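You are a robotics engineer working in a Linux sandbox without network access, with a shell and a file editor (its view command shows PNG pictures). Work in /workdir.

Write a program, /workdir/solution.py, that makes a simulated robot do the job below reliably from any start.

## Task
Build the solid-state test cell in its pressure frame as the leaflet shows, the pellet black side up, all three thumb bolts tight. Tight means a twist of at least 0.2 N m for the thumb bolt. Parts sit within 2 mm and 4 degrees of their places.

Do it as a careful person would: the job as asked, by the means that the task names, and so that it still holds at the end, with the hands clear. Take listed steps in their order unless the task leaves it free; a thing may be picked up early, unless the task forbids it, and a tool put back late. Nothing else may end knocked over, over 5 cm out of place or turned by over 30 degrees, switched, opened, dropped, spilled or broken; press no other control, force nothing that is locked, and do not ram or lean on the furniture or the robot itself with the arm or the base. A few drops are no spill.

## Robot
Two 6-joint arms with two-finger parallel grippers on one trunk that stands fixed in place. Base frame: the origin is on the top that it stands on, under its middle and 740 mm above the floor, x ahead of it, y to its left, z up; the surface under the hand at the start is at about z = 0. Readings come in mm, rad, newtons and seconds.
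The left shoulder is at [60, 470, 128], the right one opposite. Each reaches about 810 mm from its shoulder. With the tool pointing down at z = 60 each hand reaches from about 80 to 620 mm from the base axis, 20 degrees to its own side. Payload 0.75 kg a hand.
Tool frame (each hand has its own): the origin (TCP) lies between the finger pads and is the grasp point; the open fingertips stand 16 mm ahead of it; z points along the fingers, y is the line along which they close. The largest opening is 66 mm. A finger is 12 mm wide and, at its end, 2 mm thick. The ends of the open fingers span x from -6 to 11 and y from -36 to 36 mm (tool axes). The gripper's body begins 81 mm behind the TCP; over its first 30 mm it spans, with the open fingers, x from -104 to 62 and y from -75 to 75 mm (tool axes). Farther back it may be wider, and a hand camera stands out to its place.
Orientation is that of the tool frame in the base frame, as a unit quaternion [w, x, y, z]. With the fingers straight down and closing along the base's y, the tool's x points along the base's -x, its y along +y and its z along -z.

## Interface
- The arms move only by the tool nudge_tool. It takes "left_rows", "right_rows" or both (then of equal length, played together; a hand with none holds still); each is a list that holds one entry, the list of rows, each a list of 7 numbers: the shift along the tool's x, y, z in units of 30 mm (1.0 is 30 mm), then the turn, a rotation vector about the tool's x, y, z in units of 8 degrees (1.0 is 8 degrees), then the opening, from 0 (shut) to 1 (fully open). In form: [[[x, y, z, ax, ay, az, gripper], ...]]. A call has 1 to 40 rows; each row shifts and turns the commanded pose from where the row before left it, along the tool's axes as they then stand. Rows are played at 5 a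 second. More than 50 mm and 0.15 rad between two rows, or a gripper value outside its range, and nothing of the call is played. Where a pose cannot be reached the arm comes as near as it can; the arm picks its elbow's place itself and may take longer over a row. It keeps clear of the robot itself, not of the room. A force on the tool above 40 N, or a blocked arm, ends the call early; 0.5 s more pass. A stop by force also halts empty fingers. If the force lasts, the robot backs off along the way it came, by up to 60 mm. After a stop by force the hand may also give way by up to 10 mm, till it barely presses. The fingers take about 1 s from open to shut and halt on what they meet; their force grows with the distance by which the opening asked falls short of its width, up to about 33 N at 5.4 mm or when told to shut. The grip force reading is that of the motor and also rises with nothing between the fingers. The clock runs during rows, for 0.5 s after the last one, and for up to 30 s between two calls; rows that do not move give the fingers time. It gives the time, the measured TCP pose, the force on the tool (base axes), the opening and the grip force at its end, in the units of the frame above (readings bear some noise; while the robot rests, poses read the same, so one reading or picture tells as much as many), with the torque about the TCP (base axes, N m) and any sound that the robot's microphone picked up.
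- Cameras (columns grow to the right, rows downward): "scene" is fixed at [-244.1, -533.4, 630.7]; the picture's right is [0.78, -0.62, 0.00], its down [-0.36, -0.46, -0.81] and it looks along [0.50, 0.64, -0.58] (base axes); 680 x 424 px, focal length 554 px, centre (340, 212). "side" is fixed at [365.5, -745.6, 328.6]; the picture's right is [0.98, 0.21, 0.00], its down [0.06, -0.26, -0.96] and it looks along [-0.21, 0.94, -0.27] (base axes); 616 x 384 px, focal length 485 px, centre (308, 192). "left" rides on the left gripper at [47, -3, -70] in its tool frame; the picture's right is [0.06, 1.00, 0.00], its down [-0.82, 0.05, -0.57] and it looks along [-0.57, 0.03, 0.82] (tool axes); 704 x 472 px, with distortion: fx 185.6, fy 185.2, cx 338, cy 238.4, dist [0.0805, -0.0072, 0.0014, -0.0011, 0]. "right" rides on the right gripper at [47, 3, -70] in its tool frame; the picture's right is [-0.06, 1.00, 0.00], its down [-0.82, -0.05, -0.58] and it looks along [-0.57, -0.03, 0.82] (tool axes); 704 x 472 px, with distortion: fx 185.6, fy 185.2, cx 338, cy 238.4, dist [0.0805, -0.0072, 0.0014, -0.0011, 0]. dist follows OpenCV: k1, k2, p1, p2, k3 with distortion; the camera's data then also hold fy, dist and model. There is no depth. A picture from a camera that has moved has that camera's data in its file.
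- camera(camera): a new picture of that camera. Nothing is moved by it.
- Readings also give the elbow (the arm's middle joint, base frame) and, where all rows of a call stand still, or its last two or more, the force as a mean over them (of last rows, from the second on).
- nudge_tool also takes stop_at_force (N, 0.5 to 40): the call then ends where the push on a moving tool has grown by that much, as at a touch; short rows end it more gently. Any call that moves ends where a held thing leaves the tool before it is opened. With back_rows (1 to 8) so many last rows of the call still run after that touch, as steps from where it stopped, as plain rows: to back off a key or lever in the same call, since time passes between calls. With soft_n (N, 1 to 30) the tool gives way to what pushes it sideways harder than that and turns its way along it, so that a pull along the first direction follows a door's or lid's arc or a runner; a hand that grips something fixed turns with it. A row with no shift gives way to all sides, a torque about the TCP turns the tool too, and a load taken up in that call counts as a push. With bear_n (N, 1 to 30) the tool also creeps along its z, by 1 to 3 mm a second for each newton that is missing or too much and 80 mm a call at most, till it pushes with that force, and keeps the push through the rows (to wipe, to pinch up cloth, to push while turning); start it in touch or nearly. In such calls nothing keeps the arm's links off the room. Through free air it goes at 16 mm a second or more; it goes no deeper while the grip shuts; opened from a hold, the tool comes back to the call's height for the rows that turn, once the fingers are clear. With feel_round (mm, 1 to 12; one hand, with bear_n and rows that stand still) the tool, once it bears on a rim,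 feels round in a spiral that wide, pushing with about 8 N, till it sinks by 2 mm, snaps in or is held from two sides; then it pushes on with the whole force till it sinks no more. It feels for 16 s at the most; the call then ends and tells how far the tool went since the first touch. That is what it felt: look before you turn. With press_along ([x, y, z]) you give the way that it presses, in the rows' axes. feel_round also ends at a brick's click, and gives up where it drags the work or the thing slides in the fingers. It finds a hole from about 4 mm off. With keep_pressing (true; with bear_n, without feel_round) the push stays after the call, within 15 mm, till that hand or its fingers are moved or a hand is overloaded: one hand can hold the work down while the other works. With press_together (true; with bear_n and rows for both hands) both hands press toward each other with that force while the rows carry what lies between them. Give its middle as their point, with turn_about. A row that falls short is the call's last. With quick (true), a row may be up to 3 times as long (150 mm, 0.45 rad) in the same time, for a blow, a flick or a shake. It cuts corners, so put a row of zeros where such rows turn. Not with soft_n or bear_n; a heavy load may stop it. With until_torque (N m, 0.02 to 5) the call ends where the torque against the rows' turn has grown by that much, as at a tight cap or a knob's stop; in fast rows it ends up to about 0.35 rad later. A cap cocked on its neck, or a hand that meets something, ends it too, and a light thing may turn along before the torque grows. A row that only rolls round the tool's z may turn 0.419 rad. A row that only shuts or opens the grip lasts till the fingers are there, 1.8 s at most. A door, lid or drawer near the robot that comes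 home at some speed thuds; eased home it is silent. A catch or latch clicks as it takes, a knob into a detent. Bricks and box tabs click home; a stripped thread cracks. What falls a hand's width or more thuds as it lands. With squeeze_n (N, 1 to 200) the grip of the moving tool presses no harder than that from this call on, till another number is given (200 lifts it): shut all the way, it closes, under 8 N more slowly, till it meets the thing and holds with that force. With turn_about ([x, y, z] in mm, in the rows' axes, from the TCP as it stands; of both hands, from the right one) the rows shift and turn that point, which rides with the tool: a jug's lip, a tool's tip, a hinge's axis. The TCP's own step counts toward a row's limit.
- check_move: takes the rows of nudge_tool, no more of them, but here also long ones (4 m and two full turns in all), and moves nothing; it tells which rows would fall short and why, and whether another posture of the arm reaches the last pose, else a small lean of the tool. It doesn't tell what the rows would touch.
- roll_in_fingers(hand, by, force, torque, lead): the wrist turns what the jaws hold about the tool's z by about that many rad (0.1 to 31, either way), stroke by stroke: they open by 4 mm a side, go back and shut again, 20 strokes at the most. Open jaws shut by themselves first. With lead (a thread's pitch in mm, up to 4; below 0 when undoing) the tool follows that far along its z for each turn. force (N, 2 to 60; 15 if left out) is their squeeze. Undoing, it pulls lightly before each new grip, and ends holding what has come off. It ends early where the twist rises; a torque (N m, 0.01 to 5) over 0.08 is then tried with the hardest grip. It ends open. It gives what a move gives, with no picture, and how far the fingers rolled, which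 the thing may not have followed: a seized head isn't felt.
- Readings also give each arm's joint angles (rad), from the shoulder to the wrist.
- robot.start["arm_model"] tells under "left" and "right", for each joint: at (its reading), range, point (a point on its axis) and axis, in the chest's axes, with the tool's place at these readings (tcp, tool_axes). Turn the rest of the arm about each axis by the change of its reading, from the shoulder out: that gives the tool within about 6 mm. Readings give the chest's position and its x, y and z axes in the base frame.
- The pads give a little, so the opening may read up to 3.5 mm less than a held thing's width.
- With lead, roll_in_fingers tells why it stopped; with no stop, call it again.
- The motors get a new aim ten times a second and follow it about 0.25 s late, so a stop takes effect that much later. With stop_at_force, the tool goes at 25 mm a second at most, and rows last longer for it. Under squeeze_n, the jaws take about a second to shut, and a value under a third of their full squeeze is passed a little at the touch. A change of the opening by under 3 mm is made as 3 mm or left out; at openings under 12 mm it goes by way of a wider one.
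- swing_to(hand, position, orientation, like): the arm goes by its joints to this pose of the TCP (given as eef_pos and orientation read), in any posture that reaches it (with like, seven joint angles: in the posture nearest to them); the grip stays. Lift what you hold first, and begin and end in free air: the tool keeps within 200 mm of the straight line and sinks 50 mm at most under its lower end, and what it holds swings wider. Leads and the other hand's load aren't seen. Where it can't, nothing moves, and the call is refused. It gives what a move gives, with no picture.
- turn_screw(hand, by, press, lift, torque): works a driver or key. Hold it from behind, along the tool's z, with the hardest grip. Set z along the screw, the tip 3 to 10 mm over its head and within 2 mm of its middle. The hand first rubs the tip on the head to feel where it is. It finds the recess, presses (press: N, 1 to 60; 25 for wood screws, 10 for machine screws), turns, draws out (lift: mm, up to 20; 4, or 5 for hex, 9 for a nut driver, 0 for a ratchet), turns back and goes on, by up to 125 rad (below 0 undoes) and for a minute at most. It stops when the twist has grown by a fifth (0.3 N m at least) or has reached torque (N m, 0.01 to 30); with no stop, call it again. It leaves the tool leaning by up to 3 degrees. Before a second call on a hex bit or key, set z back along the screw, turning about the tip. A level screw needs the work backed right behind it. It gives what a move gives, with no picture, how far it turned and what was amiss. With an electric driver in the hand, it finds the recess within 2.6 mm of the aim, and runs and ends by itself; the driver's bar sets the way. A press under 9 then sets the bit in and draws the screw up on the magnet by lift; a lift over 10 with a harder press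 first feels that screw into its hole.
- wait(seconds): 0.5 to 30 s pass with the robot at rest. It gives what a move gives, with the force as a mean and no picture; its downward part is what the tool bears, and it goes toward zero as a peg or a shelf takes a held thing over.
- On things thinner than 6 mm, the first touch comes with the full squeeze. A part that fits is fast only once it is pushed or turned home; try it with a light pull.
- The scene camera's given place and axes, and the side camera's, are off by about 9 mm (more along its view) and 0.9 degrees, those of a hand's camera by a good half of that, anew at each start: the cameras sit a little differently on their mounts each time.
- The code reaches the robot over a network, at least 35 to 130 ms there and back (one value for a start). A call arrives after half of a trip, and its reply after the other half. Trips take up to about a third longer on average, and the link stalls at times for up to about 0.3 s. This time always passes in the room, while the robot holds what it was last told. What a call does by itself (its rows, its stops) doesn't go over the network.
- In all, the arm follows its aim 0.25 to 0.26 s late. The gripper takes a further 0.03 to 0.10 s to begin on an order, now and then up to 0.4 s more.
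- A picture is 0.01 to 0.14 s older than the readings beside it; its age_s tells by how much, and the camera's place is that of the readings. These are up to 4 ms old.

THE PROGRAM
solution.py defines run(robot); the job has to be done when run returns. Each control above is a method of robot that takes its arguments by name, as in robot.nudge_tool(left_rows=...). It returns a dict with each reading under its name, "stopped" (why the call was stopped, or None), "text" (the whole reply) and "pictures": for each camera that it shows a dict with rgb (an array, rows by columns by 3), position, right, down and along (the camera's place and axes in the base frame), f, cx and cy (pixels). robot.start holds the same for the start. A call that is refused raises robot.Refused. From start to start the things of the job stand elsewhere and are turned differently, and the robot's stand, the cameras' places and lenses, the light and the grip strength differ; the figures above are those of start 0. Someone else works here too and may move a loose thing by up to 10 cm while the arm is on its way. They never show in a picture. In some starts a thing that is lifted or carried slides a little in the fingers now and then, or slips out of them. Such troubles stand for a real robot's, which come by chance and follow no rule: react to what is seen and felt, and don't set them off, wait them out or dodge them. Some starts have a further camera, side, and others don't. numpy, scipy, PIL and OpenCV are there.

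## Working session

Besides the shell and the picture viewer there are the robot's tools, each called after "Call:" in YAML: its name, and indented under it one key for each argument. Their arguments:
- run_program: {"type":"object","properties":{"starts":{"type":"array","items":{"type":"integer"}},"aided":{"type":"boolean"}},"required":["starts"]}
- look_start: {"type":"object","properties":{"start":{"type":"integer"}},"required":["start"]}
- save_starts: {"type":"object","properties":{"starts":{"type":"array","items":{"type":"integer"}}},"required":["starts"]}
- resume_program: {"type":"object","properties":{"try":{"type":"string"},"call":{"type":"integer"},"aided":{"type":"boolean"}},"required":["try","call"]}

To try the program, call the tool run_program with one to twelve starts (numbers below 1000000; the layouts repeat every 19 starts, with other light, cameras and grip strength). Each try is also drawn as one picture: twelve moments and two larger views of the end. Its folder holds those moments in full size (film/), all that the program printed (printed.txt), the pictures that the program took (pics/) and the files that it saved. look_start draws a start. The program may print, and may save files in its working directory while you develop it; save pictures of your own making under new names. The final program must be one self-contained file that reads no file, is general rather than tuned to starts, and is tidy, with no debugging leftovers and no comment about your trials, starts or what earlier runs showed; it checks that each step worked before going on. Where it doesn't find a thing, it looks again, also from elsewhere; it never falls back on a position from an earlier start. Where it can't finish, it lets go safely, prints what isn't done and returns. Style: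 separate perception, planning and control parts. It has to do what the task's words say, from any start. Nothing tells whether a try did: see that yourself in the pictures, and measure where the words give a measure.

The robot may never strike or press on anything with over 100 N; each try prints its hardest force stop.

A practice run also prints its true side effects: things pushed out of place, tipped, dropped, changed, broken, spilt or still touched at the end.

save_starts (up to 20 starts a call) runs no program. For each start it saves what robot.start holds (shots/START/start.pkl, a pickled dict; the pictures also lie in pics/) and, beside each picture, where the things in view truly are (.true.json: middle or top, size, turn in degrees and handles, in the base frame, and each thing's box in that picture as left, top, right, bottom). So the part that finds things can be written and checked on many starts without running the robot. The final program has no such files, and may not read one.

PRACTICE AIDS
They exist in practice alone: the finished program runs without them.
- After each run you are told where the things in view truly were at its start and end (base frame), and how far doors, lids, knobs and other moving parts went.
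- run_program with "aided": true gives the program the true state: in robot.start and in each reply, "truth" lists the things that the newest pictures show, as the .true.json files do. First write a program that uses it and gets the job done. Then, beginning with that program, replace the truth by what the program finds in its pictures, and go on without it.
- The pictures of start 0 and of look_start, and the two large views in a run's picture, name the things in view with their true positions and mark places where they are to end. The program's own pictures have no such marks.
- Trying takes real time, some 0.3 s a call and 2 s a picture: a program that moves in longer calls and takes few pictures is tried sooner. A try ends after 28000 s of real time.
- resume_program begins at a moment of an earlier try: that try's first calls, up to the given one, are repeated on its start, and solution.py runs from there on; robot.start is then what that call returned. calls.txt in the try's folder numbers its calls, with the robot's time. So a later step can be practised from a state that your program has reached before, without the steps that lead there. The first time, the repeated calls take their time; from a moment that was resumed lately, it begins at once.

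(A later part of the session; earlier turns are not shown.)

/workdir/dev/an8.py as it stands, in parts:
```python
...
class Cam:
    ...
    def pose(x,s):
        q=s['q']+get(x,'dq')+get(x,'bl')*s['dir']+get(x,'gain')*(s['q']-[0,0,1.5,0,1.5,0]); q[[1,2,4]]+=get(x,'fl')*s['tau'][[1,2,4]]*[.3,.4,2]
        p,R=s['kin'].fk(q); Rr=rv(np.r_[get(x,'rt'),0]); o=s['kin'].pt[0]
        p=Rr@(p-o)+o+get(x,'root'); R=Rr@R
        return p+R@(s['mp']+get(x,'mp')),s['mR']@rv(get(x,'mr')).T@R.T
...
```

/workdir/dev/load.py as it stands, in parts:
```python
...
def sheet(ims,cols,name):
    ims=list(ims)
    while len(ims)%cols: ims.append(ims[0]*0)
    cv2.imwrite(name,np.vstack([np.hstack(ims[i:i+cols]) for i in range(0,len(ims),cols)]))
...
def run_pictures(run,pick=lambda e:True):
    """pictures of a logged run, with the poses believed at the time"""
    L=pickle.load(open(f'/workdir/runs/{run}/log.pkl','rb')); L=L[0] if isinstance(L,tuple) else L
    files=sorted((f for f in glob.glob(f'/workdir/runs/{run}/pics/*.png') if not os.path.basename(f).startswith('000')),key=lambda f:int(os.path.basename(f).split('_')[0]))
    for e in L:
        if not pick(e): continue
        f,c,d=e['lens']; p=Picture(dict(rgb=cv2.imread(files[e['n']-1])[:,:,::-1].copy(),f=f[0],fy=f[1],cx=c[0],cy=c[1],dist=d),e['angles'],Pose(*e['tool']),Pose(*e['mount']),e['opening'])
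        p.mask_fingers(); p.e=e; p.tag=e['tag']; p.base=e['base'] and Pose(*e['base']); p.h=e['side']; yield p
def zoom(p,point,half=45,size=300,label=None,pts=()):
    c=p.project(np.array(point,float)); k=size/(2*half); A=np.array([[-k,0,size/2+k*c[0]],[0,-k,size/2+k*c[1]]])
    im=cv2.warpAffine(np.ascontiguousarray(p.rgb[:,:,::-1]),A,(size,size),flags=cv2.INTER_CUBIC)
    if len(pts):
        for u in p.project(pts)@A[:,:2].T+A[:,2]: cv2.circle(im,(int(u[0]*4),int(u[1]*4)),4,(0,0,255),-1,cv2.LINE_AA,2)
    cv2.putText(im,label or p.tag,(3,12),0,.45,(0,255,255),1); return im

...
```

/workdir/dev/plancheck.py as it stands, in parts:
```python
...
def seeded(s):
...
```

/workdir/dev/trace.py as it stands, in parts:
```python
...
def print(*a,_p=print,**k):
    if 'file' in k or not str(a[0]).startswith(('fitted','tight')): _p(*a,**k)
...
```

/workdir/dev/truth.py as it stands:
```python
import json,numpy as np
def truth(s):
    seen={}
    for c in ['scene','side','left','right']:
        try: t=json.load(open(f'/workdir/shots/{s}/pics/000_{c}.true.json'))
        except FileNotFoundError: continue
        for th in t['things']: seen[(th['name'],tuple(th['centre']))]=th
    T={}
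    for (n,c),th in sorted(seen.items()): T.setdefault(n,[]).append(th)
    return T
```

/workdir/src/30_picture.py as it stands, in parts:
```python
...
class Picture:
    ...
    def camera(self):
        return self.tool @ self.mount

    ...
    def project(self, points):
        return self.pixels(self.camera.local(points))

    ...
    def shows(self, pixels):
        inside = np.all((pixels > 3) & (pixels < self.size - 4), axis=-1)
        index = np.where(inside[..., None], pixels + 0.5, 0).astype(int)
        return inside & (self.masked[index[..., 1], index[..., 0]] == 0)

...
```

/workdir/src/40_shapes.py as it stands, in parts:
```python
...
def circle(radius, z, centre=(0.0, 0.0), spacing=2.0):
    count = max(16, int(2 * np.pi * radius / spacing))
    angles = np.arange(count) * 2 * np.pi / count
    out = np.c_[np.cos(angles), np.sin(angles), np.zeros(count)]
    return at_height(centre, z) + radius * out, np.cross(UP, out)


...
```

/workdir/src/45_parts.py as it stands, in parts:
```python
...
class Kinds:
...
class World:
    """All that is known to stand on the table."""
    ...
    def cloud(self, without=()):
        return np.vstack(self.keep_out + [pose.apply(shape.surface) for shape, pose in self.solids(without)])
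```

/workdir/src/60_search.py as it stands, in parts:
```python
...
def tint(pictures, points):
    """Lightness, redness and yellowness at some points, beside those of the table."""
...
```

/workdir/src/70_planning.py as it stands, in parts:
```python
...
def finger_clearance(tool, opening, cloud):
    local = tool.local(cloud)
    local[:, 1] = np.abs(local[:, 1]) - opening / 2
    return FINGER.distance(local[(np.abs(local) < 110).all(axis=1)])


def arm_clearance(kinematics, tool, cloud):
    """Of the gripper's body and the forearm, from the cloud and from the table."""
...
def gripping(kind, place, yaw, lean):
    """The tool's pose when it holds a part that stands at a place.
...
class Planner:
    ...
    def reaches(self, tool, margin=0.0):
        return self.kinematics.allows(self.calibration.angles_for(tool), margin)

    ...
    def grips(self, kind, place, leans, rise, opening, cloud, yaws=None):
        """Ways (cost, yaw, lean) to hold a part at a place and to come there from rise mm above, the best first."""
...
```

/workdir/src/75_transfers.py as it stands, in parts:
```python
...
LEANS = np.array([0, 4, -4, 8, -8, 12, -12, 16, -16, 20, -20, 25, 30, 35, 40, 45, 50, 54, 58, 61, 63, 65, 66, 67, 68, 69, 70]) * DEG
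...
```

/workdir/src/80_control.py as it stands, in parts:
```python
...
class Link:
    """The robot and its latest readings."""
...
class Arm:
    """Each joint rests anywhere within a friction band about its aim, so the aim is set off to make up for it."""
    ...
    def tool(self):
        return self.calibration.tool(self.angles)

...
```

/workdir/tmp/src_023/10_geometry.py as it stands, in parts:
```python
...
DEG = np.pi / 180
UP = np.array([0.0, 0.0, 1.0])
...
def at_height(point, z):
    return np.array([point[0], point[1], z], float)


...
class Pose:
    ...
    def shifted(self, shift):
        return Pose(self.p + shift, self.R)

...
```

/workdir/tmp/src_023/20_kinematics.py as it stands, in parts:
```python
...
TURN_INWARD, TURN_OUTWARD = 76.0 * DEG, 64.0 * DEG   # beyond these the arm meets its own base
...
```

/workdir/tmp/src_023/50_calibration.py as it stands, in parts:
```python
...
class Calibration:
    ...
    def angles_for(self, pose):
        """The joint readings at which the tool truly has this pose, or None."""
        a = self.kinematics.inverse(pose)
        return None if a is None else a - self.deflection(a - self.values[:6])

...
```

```bash
cd /workdir; python3 - <<'E'
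import glob,pickle,re,collections
import numpy as np
W={'white cup':56,'steel piston':29,'lower seal ring':38,'upper seal ring':38,'cell body':46,'steel jacket':56,'pellet':29,'brass piston':48,'black cap':56,'spacer sleeve':30,'pressure plate':34,'thumb bolt':42}
for f in sorted(glob.glob('runs/025_start*/log.pkl')):
    LOG,M=pickle.load(open(f,'rb')); d=[]
    for a,b in zip(LOG,LOG[1:]):
        if a['tag'].startswith('sight') and b['tag'].startswith('sight') and a['opening']>60 and b['opening']<60: d.append(b['opening']-W[b['step']])
    print(f[5:16],np.round(d,1)[:16], [round(e['opening'],1) for e in LOG[:4]])
E
```

```text
025_start57 [ 0.1  0.1  0.1 -0.2 -0.5 -0.5  0.1  0.1  0.1  0.1] [40.0, 66.0, 40.0, 66.0]
025_start58 [ 0.   0.  -0.1  0.1  0.   0.  -0.2 -0.4  0.  -0.4  0.   0.  -0.2 -0.4
 -0.2] [40.0, 65.9, 40.0, 65.9]
025_start59 [ 0.   0.  -0.4 -0.4  0.   0.  -0.2  0.   0.   0.  -0.2 -0.4  0.   0.
  0.   0. ] [40.0, 66.0, 40.0, 66.0]
025_start60 [-0.1 -0.1 -0.3 -0.3  0.   0.   0.  -0.1  0.1  0.   0.1 -0.1 -0.1 -0.1
 -0.1 -0.5] [40.0, 66.0, 40.0, 66.0]
025_start62 [ 0.1 -0.2 -0.2 -0.1  0.1 -0.5 -0.5 -0.5  0.1 -0.2 -0.2 -0.5  0.1 -0.2] [40.0, 66.0, 40.0, 66.0]
025_start64 [-0.1  0.  -0.1  0.1 -0.1  0.  -0.1  0.  -0.1  0.  -0.2  0.   0.3 -0.4
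 -0.4  0. ] [40.1, 66.0, 40.1, 66.0]
025_start68 [ 0.   0.   0.   0.   0.   0.   0.   0.   0.   0.   0.  -0.4 -0.2 -0.2] [40.0, 66.0, 40.0, 66.0]
025_start69 [ 0.   0.   0.   0.   0.  -0.3 -0.3 -0.1 -0.4  0.   0. ] [40.0, 66.0, 40.0, 66.0]
025_start70 [ 0.   0.  -0.2 -0.4 -0.4  0.   0. ] [40.0, 66.0, 40.0, 66.0]
025_start72 [ 0.  -0.2  0.  -0.5  0.1  0.   0.  -0.1  0.   0.   0.  -0.3  0.   0.
  0.  -0.3] [40.0, 65.9, 40.0, 65.9]
025_start74 [-0.1 -0.1  0.   0.  -0.1 -0.1 -0.1  0.  -0.1 -0.1  0.   0.   0.  -0.6
 -0.2 -0.2] [39.9, 66.1, 39.9, 66.1]
025_start75 [ 0.  -0.1 -0.3  0.   0.   0.   0.   0.   0.5  0.   0.  -0.5] [40.0, 66.0, 40.0, 66.0]
```

```bash
cd /workdir; cat > dev/an40.py <<'E'
exec(open('/workdir/dev/load.py').read())
# bore before and after the pellet, ring seats
ims=[]
for run in sorted(glob.glob('runs/025_start*/log.pkl'))+sorted(glob.glob('runs/023_start*/log.pkl')):
    run=run.split('/')[1]; L=pickle.load(open(f'runs/{run}/log.pkl','rb'))[0]
    j=[e['n'] for e in L if e['step']=='steel jacket' and e['tag'].startswith('insert')][-1:]
    p=[e['n'] for e in L if e['step']=='pellet' and e['tag'].startswith('insert')][-1:]
    if not(j and p): continue
    P=list(run_pictures(run,lambda e:e['n'] in j+p))
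    out=[]
    for q in P:
        c=at_height(q.base.p,78.5); s=q.camera.p-c; mid=c+s*(-3.7/s[2])*0
        pts=at_height(q.base.p,78.5)+ circle(2.0,0)[0]+np.r_[s[:2]*3.5/s[2],0]
        out.append(tint([q],pts)); ims.append(zoom(q,c,32,160,run[-2:]+' %d'%np.degrees(np.arccos(s[2]/np.linalg.norm(s))),pts[::4]))
    print(run,out)
sheet(ims,10,'tmp/z.png')
E
python3 dev/an40.py
```

```text
025_start59 [array([-0.17,  0.11, -0.08]), array([-0.97,  0.12, -0.08])]
025_start60 [array([-1.03,  0.16,  0.05]), array([-1.04,  0.12, -0.1 ])]
025_start64 [array([-0.69,  0.16,  0.02]), array([-1.54,  0.11, -0.07])]
025_start68 [array([-0.85,  0.18,  0.07]), array([-1.08,  0.11, -0.12])]
025_start72 [array([-1.3 ,  0.24,  0.34]), array([-1.26,  0.13, -0.06])]
025_start74 [array([-0.31,  0.13, -0.08]), array([-1.18,  0.14, -0.07])]
023_start41 [array([-0.35,  0.12, -0.1 ]), array([-1.02,  0.12, -0.1 ])]
023_start46 [array([-0.6 ,  0.15, -0.06]), array([-1.  ,  0.12, -0.11])]
023_start50 [array([-0.52,  0.15, -0.07]), array([-0.96,  0.13, -0.08])]
023_start53 [array([-1.32,  0.26,  0.36]), array([-1.22,  0.12, -0.07])]
023_start54 [array([-1.65,  0.25,  0.32]), array([-1.48,  0.12, -0.1 ])]
```

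View /workdir/tmp/z.png

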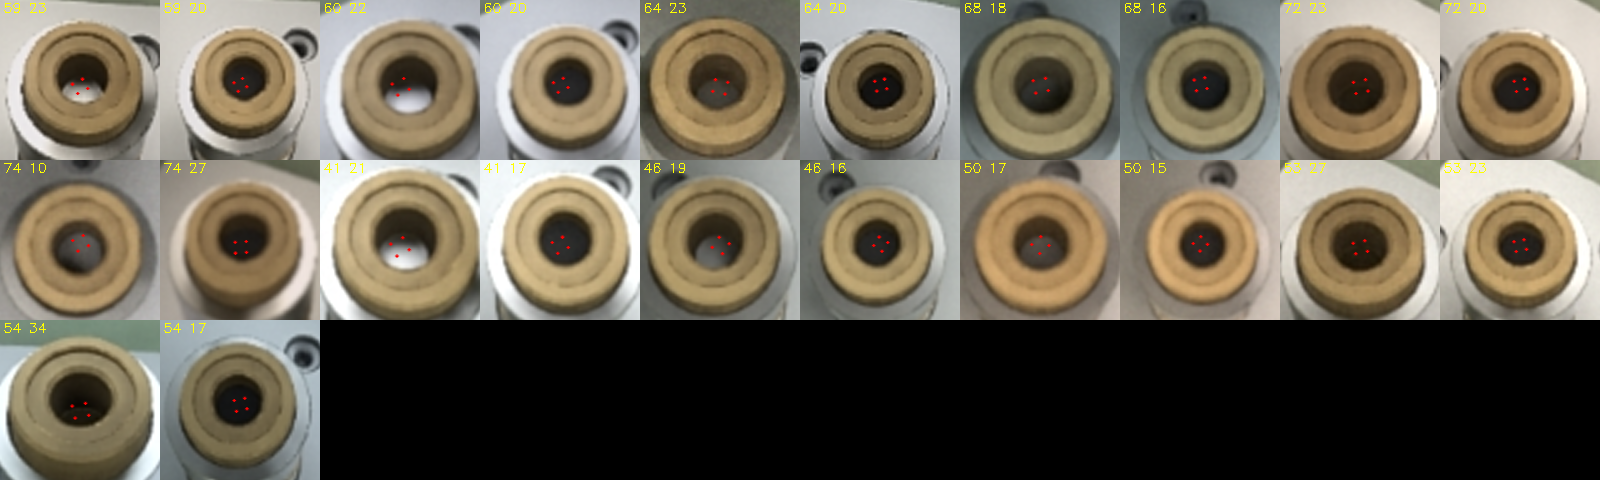

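```bash
cd /workdir; cat > dev/an41.py <<'E'
exec(open('/workdir/dev/plancheck.py').read().split("if __name__")[0])
j=seeded(11); w=j.world; pl=[t for t in w.things if t.kind is Kinds.plate][0]; print(pl.pose.p)
LOG,M=pickle.load(open('runs/025_start68/log.pkl','rb'))
print([t[1] for t in LOG[-1]['things'] if t[0]=='pressure plate'])
a=j.arms[1]; cloud=w.cloud([pl]); p0=pl.pose.p.copy()
for cal in (0,1):
  if cal: a.calibration.values=[m for m in M if m[1]=='right'][-1][11]; p0=[t[1] for t in LOG[-1]['things'] if t[0]=='pressure plate'][0]
  print(cal,[(round(l/DEG),round(y/DEG)) for c,y,l in a.planner.grips(pl.kind,p0,LEANS,35,34,cloud)])
  yaws=-(np.pi/2-TURN_INWARD)+np.arange(24)*15*DEG
  for lean in (35,45,50,54,58,63,68):
    o=[]
    for y in np.arange(120,220,7.5)*DEG:
        t=gripping(pl.kind,p0,y,lean*DEG); an=a.calibration.angles_for(t)
        ok=a.planner.reaches(t,.012); ok2=a.planner.reaches(t.shifted(UP*35),.012)
        bad='' if an is None else ''.join(str(i) for i in range(6) if not a.kinematics.low[i]+.03<an[i]<a.kinematics.high[i]-.03)
        o.append('%d:%s'%(y/DEG,'%d/%d'%(finger_clearance(t,34,cloud),arm_clearance(a.kinematics,t,cloud)) if ok and ok2 else 'x'+bad))
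    print(lean,' '.join(o))
print(a.kinematics.low/DEG,a.kinematics.high/DEG)
E
python3 dev/an41.py
cat > dev/an42.py <<'E'
exec(open('/workdir/dev/load.py').read())
ims=[]
xs,ys=np.arange(-170,640,3.),np.arange(-640,640,3.); grid=np.stack(np.meshgrid(xs,ys,[0.],indexing='ij'),-1)[:,:,0]
for run in sys.argv[1:]:
    P=list(run_pictures(run,lambda e:e['tag'].startswith('visit') and e['t']<200))
    L,M=pickle.load(open(f'runs/{run}/log.pkl','rb'))
    st=pickle.load(open('/workdir/shots/%d/start.pkl'%(int(run.split('start')[1])%19),'rb'))
    class R: start=st
    W=World(); Lk=Link(R); A={h:Arm(Lk,h,W) for h in('left','right')}
    for h in A: A[h].calibration.values=[m for m in M if m[1]==h and m[6]>200][0][11]
    best=np.zeros(grid.shape[:2]); im=np.zeros(grid.shape[:2]+(3,),np.uint8)
    for p in P:
        p.tool=A[p.h].calibration.tool(p.angles); px=p.project(grid); s=p.camera.p-grid; w=p.shows(px)*s[...,2]/np.linalg.norm(s,axis=-1)
        v=cv2.remap(p.rgb,px.astype(np.float32),None,cv2.INTER_LINEAR); im[w>best]=v[w>best]; best=np.maximum(best,w)
    ims.append(im[::-1,::-1,::-1])
sheet(ims,4,'tmp/z.png')
E
python3 dev/an42.py 025_start{57,58,59,60,62,64,68,69,70,72,74,75}
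```

```text
[ -36.02 -315.79    0.  ]
[array([ -32.17, -312.23,    0.  ])]
0 []
35 119:x0 127:x0 135:x0 142:x0 150:x0 157:x0 165:x0 172:x0 180:x0 187:x0 195:x0 202:x0 210:x0 217:x0
45 119:x02 127:x02 135:x02 142:x 150:4/-24 157:4/-24 165:5/-16 172:8/-13 180:12/-11 187:20/-7 195:x0 202:x0 210:x0 217:x0
50 119:x 127:x 135:x2 142:x2 150:1/-30 157:1/-30 165:2/-18 172:5/-12 180:10/-10 187:20/-7 195:28/0 202:x0 210:x0 217:x0
54 119:x 127:x 135:x 142:x2 150:0/-30 157:0/-30 165:0/-18 172:3/-13 180:10/-11 187:20/-7 195:28/-3 202:33/8 210:x0 217:x0
58 119:x 127:x 135:x 142:x2 150:0/-31 157:0/-30 165:1/-18 172:3/-25 180:10/-18 187:20/-14 195:25/-6 202:32/-2 210:x0 217:x0
63 119:x 127:x 135:x 142:x25 150:x5 157:x5 165:x 172:3/-43 180:9/-29 187:19/-24 195:23/-22 202:31/-18 210:35/-10 217:x0
68 119:x 127:x 135:x2 142:x2 150:x 157:x5 165:x5 172:x5 180:x 187:15/-33 195:22/-31 202:27/-33 210:31/-25 217:x0
1 []
35 119:x0 127:x0 135:x0 142:x0 150:x0 157:x0 165:x0 172:x0 180:x0 187:x0 195:x0 202:x0 210:x0 217:x0
45 119:x02 127:x02 135:x02 142:8/-24 150:6/-24 157:5/-21 165:6/-13 172:7/-13 180:14/-13 187:23/-4 195:x0 202:x0 210:x0 217:x0
50 119:x 127:x 135:x2 142:x2 150:1/-31 157:1/-26 165:3/-14 172:7/-13 180:13/-13 187:23/-4 195:31/2 202:x0 210:x0 217:x0
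54 119:x 127:x 135:x 142:x2 150:0/-31 157:1/-31 165:3/-14 172:7/-12 180:13/-13 187:23/-5 195:29/-1 202:35/7 210:x0 217:x0
58 119:x 127:x 135:x 142:x2 150:0/-31 157:1/-31 165:3/-20 172:7/-26 180:13/-17 187:23/-16 195:26/-6 202:35/-4 210:x0 217:x0
63 119:x 127:x 135:x 142:x25 150:x5 157:-1/-30 165:0/-32 172:4/-43 180:12/-31 187:20/-27 195:25/-21 202:32/-19 210:34/-12 217:x0
68 119:x 127:x 135:x2 142:x 150:x5 157:x5 165:x 172:4/-44 180:12/-31 187:16/-36 195:25/-31 202:25/-37 210:28/-26 217:x0
[ -64. -104.    2. -175. -105. -175.] [ 76.  70. 178. 175. 126. 175.]
```

View /workdir/tmp/z.png

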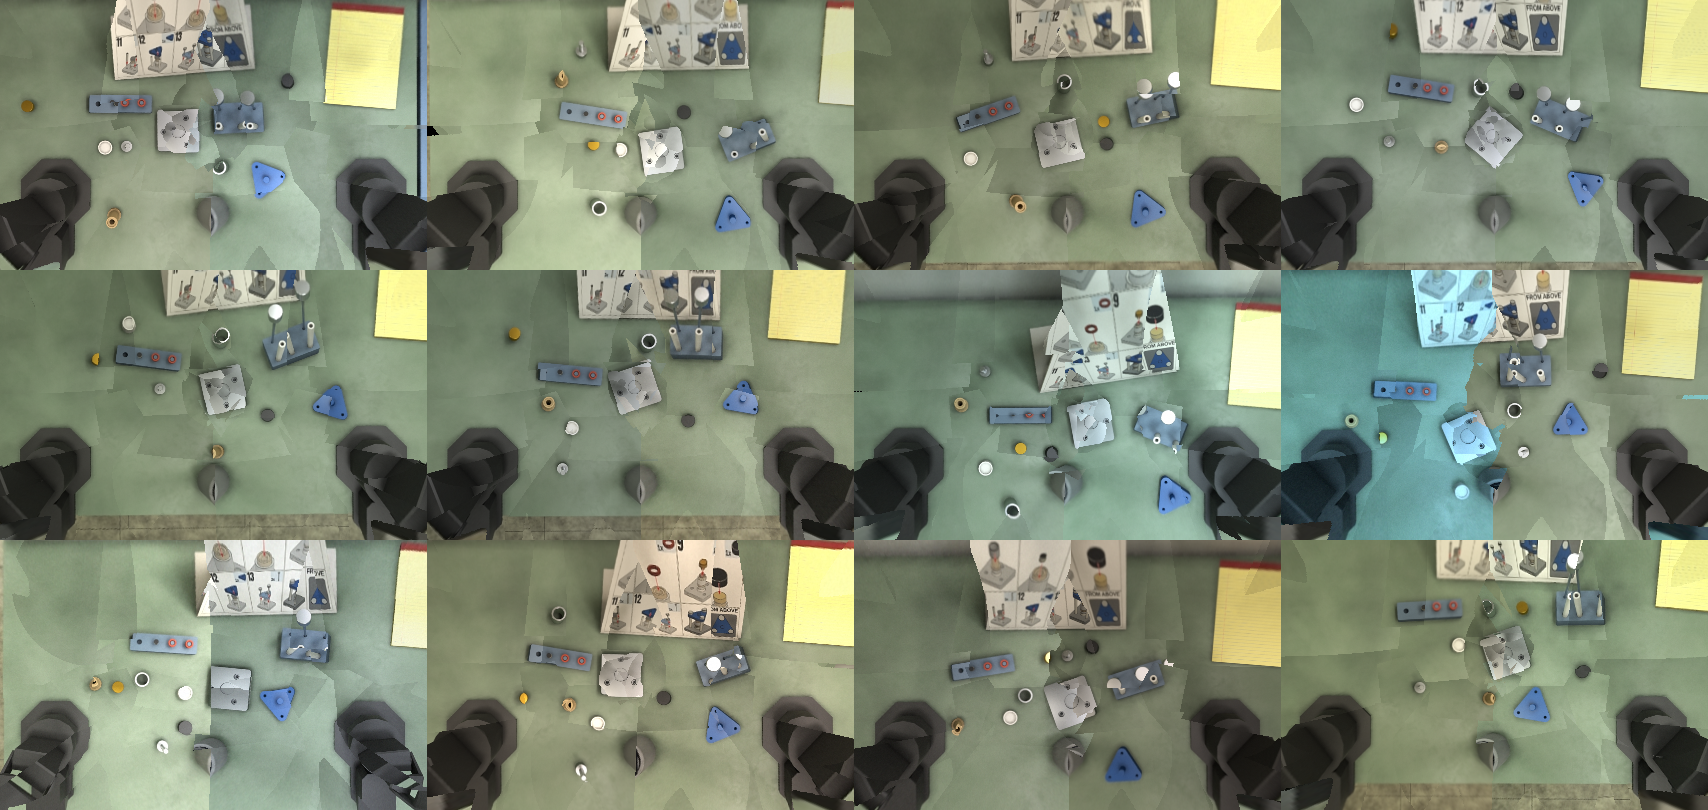

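```bash
cd /workdir; wc -l src/*; cat dev/mk.sh; cat src/10_geometry.py src/20_kinematics.py src/30_picture.py
```

```text
   103 src/10_geometry.py
    79 src/20_kinematics.py
   166 src/30_picture.py
   205 src/40_shapes.py
   118 src/45_parts.py
    83 src/50_calibration.py
   288 src/60_search.py
   237 src/70_planning.py
   137 src/75_transfers.py
   228 src/80_control.py
   163 src/85_scout.py
   407 src/90_job.py
  2214 total
#!/bin/sh
cd /workdir; cat src/*.py "$@" > solution.py; python3 -m py_compile solution.py
from dataclasses import dataclass
from functools import cached_property, lru_cache
from itertools import chain, islice, product, takewhile

import cv2
import numpy as np
from scipy.optimize import least_squares
from scipy.spatial import ConvexHull
from scipy.spatial.transform import Rotation

DEG = np.pi / 180
UP = np.array([0.0, 0.0, 1.0])


# =====================================================================
# Geometry
# =====================================================================

def rotation(vector):
    return cv2.Rodrigues(np.asarray(vector, float))[0]


def rotation_vector(matrix):
    return Rotation.from_matrix(matrix).as_rotvec()


def rot_z(angle):
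    c, s = np.cos(angle), np.sin(angle)
    return np.array([[c, -s, 0.0], [s, c, 0.0], [0.0, 0.0, 1.0]])


def rot_y(angle):
    c, s = np.cos(angle), np.sin(angle)
    return np.array([[c, 0.0, s], [0.0, 1.0, 0.0], [-s, 0.0, c]])


def wrap(angle, period=2 * np.pi):
    return (angle + period / 2) % period - period / 2


def heading(angle):
    return np.array([np.cos(angle), np.sin(angle), 0.0])


def unit(vectors):
    return vectors / (np.linalg.norm(vectors, axis=-1, keepdims=True) + 1e-12)


def at_height(point, z):
    return np.array([point[0], point[1], z], float)


def apart(a, b):
    """Distance in plan view."""
    return float(np.hypot(a[0] - b[0], a[1] - b[1]))


def tool_axes(yaw, lean=0.0):
    """The tool pointing down, its camera side facing away from yaw, its tips leaning toward yaw."""
    return rot_z(yaw) @ rot_y(np.pi - lean)


class Pose:
    """A rigid placement: position p and axes R (as columns)."""

    def __init__(self, p, R=None):
        self.p = np.array(p, float)
        self.R = np.eye(3) if R is None else R

    def __matmul__(self, other):
        return Pose(self.p + self.R @ other.p, self.R @ other.R)

    def inverse(self):
        return Pose(-self.R.T @ self.p, self.R.T)

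    def apply(self, points):
        return np.asarray(points, float) @ self.R.T + self.p

    def local(self, points):
        return (np.asarray(points, float) - self.p) @ self.R

    def shifted(self, shift):
        return Pose(self.p + shift, self.R)

    def varied(self, change):
        """Shifted by change[:3] and turned in place by change[3:], both in the outer axes."""
        return Pose(self.p + change[:3], rotation(change[3:]) @ self.R)

    def change_to(self, other):
        return np.r_[other.p - self.p, rotation_vector(other.R @ self.R.T)]

    @property
    def yaw(self):
        return float(np.arctan2(self.R[1, 0], self.R[0, 0]))

    @property
    def tilt(self):
        return float(np.arccos(min(abs(self.R[2, 2]), 1.0)))


def settled(pose, z=None):
    """The same pose standing upright, at another height if one is given."""
    return Pose(at_height(pose.p, pose.p[2] if z is None else z), rot_z(pose.yaw))


# =====================================================================
# Arm model
# =====================================================================

JOINTS = [0, 1, 3, 4, 5, 6]                 # the moving entries of the seven joint readings
TICK = 2 * np.pi / 4096                     # one encoder step
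TURN_INWARD, TURN_OUTWARD = 76.0 * DEG, 64.0 * DEG   # beyond these the arm meets its own base


class Kinematics:
    """Closed-form model of one arm. Angles turn about z, y, y, z, y, z from the shoulder out."""

    def __init__(self, model, chest):
        at, axes, points = (np.array(model[key])[JOINTS] for key in ("at", "axis", "point"))
        self.signs, frame, frames = np.ones(6), np.eye(3), []
        for i, turn in enumerate((rot_z, rot_y, rot_y, rot_z, rot_y, rot_z)):
            self.signs[i] = np.sign(axes[i] @ frame[:, 2 if turn is rot_z else 1])
            frame = frame @ turn(self.signs[i] * at[i])
            frames.append(frame)
        self.shoulder = points[1] + chest
        self.upper = frames[1].T @ (points[2] - points[1]) * [1, 0, 1]
        self.fore = np.linalg.norm(points[4] - points[2])
        self.hand = np.linalg.norm(np.array(model["tcp"]) - points[4])
        limits = np.sort(np.array(model["range"])[JOINTS] * self.signs[:, None], axis=1)
        limits[0] = (-TURN_INWARD, TURN_OUTWARD) if self.shoulder[1] > 0 else (-TURN_OUTWARD, TURN_INWARD)
        self.low, self.high = limits.T

    def chain(self, a):
        """Elbow, wrist centre, the six joint axes and the tool's pose."""
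        plane = rot_z(a[0])
        fore = plane @ rot_y(a[1] + a[2])
        rolled = fore @ rot_z(a[3])
        tool = rolled @ rot_y(a[4]) @ rot_z(a[5])
        elbow = self.shoulder + plane @ rot_y(a[1]) @ self.upper
        wrist = elbow + self.fore * fore[:, 2]
        axes = np.array([UP, plane[:, 1], plane[:, 1], fore[:, 2], rolled[:, 1], tool[:, 2]])
        return elbow, wrist, axes, Pose(wrist + self.hand * tool[:, 2], tool)

    def forward(self, a):
        return self.chain(a)[3]

    def jacobian(self, a, point):
        """Shift of a point carried by the tool, and the tool's turn, for each joint."""
        elbow, wrist, axes, _ = self.chain(a)
        pivots = np.array([self.shoulder, self.shoulder, elbow, wrist, wrist, wrist])
        return np.vstack([np.cross(axes, point - pivots).T, axes.T])

    def weight_torque(self, a):
        """Torque of the arm's own weight about each joint, in N m."""
        elbow, wrist, axes, tool = self.chain(a)
        masses = ((1, 0.8, 0.3 * self.shoulder + 0.7 * elbow), (2, 0.75, 0.4 * elbow + 0.6 * wrist),
                  (5, 0.75, tool.apply([-8.0, 0.0, -115.0])))
        pivots = np.array([self.shoulder, self.shoulder, elbow, wrist, wrist, wrist])
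        torque = np.zeros(6)
        for link, mass, centre in masses:
            arm = centre - pivots[:link + 1]
            torque[:link + 1] += 9.81e-3 * mass * (axes[:link + 1, 1] * arm[:, 0] - axes[:link + 1, 0] * arm[:, 1])
        return torque

    def inverse(self, pose):
        """Joint angles with the elbow up, or None where the arm is too short."""
        x, y, z = pose.p - self.hand * pose.R[:, 2] - self.shoulder
        reach, upper = np.sqrt(x * x + y * y + z * z), np.hypot(self.upper[0], self.upper[2])
        bend = (reach ** 2 - upper ** 2 - self.fore ** 2) / (2 * upper * self.fore)
        if abs(bend) > 0.985:
            return None
        bend, kink = np.arccos(bend), np.arctan2(self.upper[0], self.upper[2])
        rise = np.arctan2(self.fore * np.sin(bend), upper + self.fore * np.cos(bend))
        a0, a1, a2 = np.arctan2(y, x), np.arctan2(np.hypot(x, y), z) - rise - kink, bend + kink
        M = rot_y(a1 + a2).T @ rot_z(a0).T @ pose.R
        return np.array([a0, a1, a2, np.arctan2(M[1, 2], M[0, 2]), np.arccos(np.clip(M[2, 2], -1, 1)),
                         np.arctan2(M[2, 1], -M[2, 0])])

    def allows(self, a, margin=0.0):
        """Within the joint ranges and clear of the straight wrist."""
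        slack = margin + np.array([0.0, 0.03, 0.03, 0.05, 0.05, 0.05])
        return a is not None and a[4] > 0.3 and bool(np.all(a >= self.low + slack) and np.all(a <= self.high - slack))


# =====================================================================
# Perception: pictures and the fitting of outlines
# =====================================================================

EDGE_COLOURS = np.array([[0.333, 0.333, 0.333], [-1.6, 1.6, 0.0], [0.6, 0.6, -1.2]], np.float32)

# Corners of the finger on the +y side, from its pad's plane, in tool axes.
FINGER_HULL = np.array([[-1.8, 0.0, 16.0], [7.3, 0.0, 16.0], [8.0, 1.3, 16.0], [-22.0, 5.5, -42.0], [22.0, 5.5, -42.0],
                        [-22.0, 30.0, -42.0], [22.0, 30.0, -42.0], [-22.0, 7.0, -66.0], [22.0, 7.0, -66.0],
                        [-22.0, 30.0, -66.0], [22.0, 30.0, -66.0]])


def camera_pose(data):
    axes = np.array([data["right"], data["down"], data["along"]], float).T
    return Pose(data["position"], Rotation.from_matrix(axes).as_matrix())


class Picture:
    """A hand camera's picture, with the best known pose of the tool and of the camera on it."""

    def __init__(self, data, angles, tool, mount, opening):
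        self.rgb = data["rgb"]
        self.size = np.array(self.rgb.shape[1::-1])
        self.focal = np.array([data["f"], data["fy"]], float)
        self.centre = np.array([data["cx"], data["cy"]], float)
        self.distortion = np.array(data["dist"], float)
        self.angles, self.tool, self.mount, self.opening = angles, tool, mount, opening
        self.masked = np.zeros(self.rgb.shape[:2], np.uint8)

    @property
    @lru_cache(maxsize=5)
    def colours(self):
        """Lightness and two colour differences, smoothed against the grain."""
        colours = cv2.transform(self.rgb.astype(np.float32), EDGE_COLOURS)
        return cv2.merge([cv2.GaussianBlur(plane, (0, 0), blur) for plane, blur in zip(cv2.split(colours), (0.5, 0.9, 0.9))])

    @property
    def camera(self):
        return self.tool @ self.mount

    def pixels(self, local):
        """Pixels of points given in the camera's axes; far outside for points out of view."""
        flat = local[..., :2] / np.maximum(local[..., 2:], 1e-3)
        x, y = flat[..., :1], flat[..., 1:]
        r2 = np.minimum(x * x + y * y, 6.0)
        k1, k2, p1, p2, _ = self.distortion
        skew = np.concatenate([2 * p1 * x * y + p2 * (r2 + 2 * x * x), p1 * (r2 + 2 * y * y) + 2 * p2 * x * y], -1)
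        bent = flat * (1 + k1 * r2 + k2 * r2 * r2) + np.where(r2 < 6.0, skew, 0.0)
        return np.clip(bent * self.focal + self.centre, -5000, 5000)

    def project(self, points):
        return self.pixels(self.camera.local(points))

    def mask_fingers(self):
        self.masked[:] = 0
        for side in (1, -1):
            corners = (FINGER_HULL + [0, self.opening / 2, 0]) * [1, side, 1]
            share = np.linspace(0, 1, 7)[:, None, None, None]
            local = self.mount.local((corners[:, None] * share + corners[None] * (1 - share)).reshape(-1, 3))
            outline = self.pixels(local[local[:, 2] > 5]).astype(np.int32)
            cv2.fillConvexPoly(self.masked, cv2.convexHull(outline), 1)
        self.masked = cv2.dilate(self.masked, np.ones((5, 5), np.uint8))

    def shows(self, pixels):
        inside = np.all((pixels > 3) & (pixels < self.size - 4), axis=-1)
        index = np.where(inside[..., None], pixels + 0.5, 0).astype(int)
        return inside & (self.masked[index[..., 1], index[..., 0]] == 0)

    def normals(self, points, tangents):
        pixels = self.project(points)
        return pixels, unit(self.project(points + 0.1 * tangents) - pixels)[..., ::-1] * [1, -1]

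    def nearest_edges(self, pixels, normals, reach):
        """For each pixel, the offset along its normal to a strong edge nearby, and that edge's worth."""
        steps = np.arange(-reach - 1, reach + 1.01, 0.5)
        line = pixels[:, None] + steps[None, :, None] * normals[:, None]
        profile = sum(cv2.remap(self.colours, (line + side * normals[:, None, ::-1] * [1, -1]).astype(np.float32),
                                None, cv2.INTER_CUBIC, borderMode=cv2.BORDER_REPLICATE) for side in (-1, 0, 1)) / 3
        slope = np.linalg.norm(profile[:, 2:] - profile[:, :-2], axis=2)
        slope /= 0.5 * profile[:, :, 0].mean(axis=1, keepdims=True) + 40
        before, here, after = slope[:, :-2], slope[:, 1:-1], slope[:, 2:]
        offsets = steps[2:-2] + np.clip(0.25 * (before - after) / np.minimum(before - 2 * here + after, -1e-9), -1, 1)
        strength = np.where((here >= before) & (here > after), here, 0.0)
        best = (np.minimum(strength, 0.3) * np.exp(-(offsets / reach) ** 2)).argmax(axis=1)
        rows = np.arange(len(best))
        return offsets[rows, best], np.clip((strength[rows, best] - 0.03) / 0.08, 0, 1)

    def best_shifts(self, pixels, normals, reach, count=1):
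        """The pixel shifts at which an outline lies best on the picture's edges."""
        low = np.maximum(pixels.min(axis=0).astype(int) - reach - 6, 0)
        high = np.minimum(pixels.max(axis=0).astype(int) + reach + 7, self.size)
        window = np.s_[low[1]:high[1], low[0]:high[0]]
        soft = cv2.GaussianBlur(self.colours[window], (0, 0), 0.9)
        scale = (self.masked[window] == 0)[:, :, None] / (4 * soft[:, :, :1] + 320)
        gx, gy = cv2.Sobel(soft, -1, 1, 0) * scale, cv2.Sobel(soft, -1, 0, 1) * scale
        xx, xy, yy = (np.pad((a * b).sum(axis=2), reach + 1) for a, b in ((gx, gx), (gx, gy), (gy, gy)))
        score = np.zeros((2 * reach + 1, 2 * reach + 1), np.float32)
        for (u, v), (nx, ny) in zip(np.round(pixels).astype(int) - low + 1, normals):
            near = np.s_[v:v + 2 * reach + 1, u:u + 2 * reach + 1]
            across = np.abs(nx * nx * xx[near] + 2 * nx * ny * xy[near] + ny * ny * yy[near])
            along = np.abs(xx[near] + yy[near] - across)
            score += np.clip(np.sqrt(across) - np.sqrt(along), -0.02, 0.07)
        rows, columns = np.nonzero(score == cv2.dilate(score, np.ones((5, 5), np.uint8)))
        order = np.argsort(-score[rows, columns])[:count]
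        return np.c_[columns[order], rows[order]] - reach


class Fit:
    """A pose found in a picture. support: the share of the expected outline that lies on edges."""

    def __init__(self, pose, support=0.0, points=0, information=None):
        self.pose, self.support, self.points, self.information = pose, support, points, information


def visible_outline(picture, shape, pose, blockers=()):
    eye = picture.camera.p
    points, tangents = shape.outline(pose.local(eye))
    points, tangents = pose.apply(points), tangents @ pose.R.T
    seen = picture.shows(picture.project(points))
    for other, place in blockers:
        seen &= ~other.hides(place.local(points), place.local(eye), -1.0)
    return points[seen], tangents[seen]


def refine_pose(picture, shape, start, expected, doubt, blockers, reaches):
    """Draws an outline onto the nearby edges. doubt: covariance of the pose about the expected one."""
    pose, prior = start, np.linalg.inv(doubt)
    for reach in reaches:
        points, tangents = visible_outline(picture, shape, pose, blockers)
        if len(points) < 8:
            return Fit(pose)
        pixels, normals = picture.normals(points, tangents)
        offsets, worth = picture.nearest_edges(pixels, normals, reach)
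        edges, own = pixels + normals * offsets[:, None], pose.local(points)
        slopes = np.stack([((picture.project(points + 0.1 * axis) - pixels) * normals).sum(axis=1) / 0.1
                           for axis in np.eye(3)], axis=1)
        jacobian = np.c_[slopes, np.cross(points - pose.p, slopes)]
        for round_ in range(4):
            errors = ((picture.project(pose.apply(own)) - edges) * normals).sum(axis=1)
            weights = worth / (1 + (errors / max(0.8, 0.6 * reach * 0.7 ** round_)) ** 2) ** 2 / 0.6 ** 2
            information = jacobian.T @ (jacobian * weights[:, None])
            pull = jacobian.T @ (weights * errors) + prior @ expected.change_to(pose)
            pose = pose.varied(-np.linalg.solve(information + prior, pull))
    agreed = float((worth * np.exp(-(errors / 0.9) ** 4)).sum())
    return Fit(pose, agreed / len(points), len(points), information)


def fit_pose(picture, shape, expected, doubt, search=0.0, blockers=(), tries=3):
    """Finds a shape within about search mm of where it is expected."""
    doubt = np.diag(np.square(doubt)) if np.ndim(doubt) == 1 else doubt
    points, tangents = visible_outline(picture, shape, expected, blockers)
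    if len(points) < 8:
        return Fit(expected)
    if not search:
        return refine_pose(picture, shape, expected, expected, doubt, blockers, (3, 2, 2))
    pixels, normals = picture.normals(points, tangents)
    middle = points.mean(axis=0)
    slopes = np.array([picture.project(middle + axis) - picture.project(middle) for axis in np.eye(3)]).T
    spread = doubt[:3, :3] @ slopes.T @ np.linalg.inv(slopes @ doubt[:3, :3] @ slopes.T + 1e-3 * np.eye(2))
    reach = int(np.clip(search * np.abs(slopes).max(), 3, 60))
    shifts = list(picture.best_shifts(pixels, normals, reach, tries)) + [np.zeros(2)] * (tries > 2)
    fits = [refine_pose(picture, shape, expected.shifted(spread @ shift), expected, doubt, blockers,
                        (6, 4, 3, 2, 2) if shape.radius > 40 else (3, 2, 2)) for shift in shifts]
    return max(fits, key=lambda fit: fit.support * min(1.0, fit.points / (0.7 * len(points))))
```

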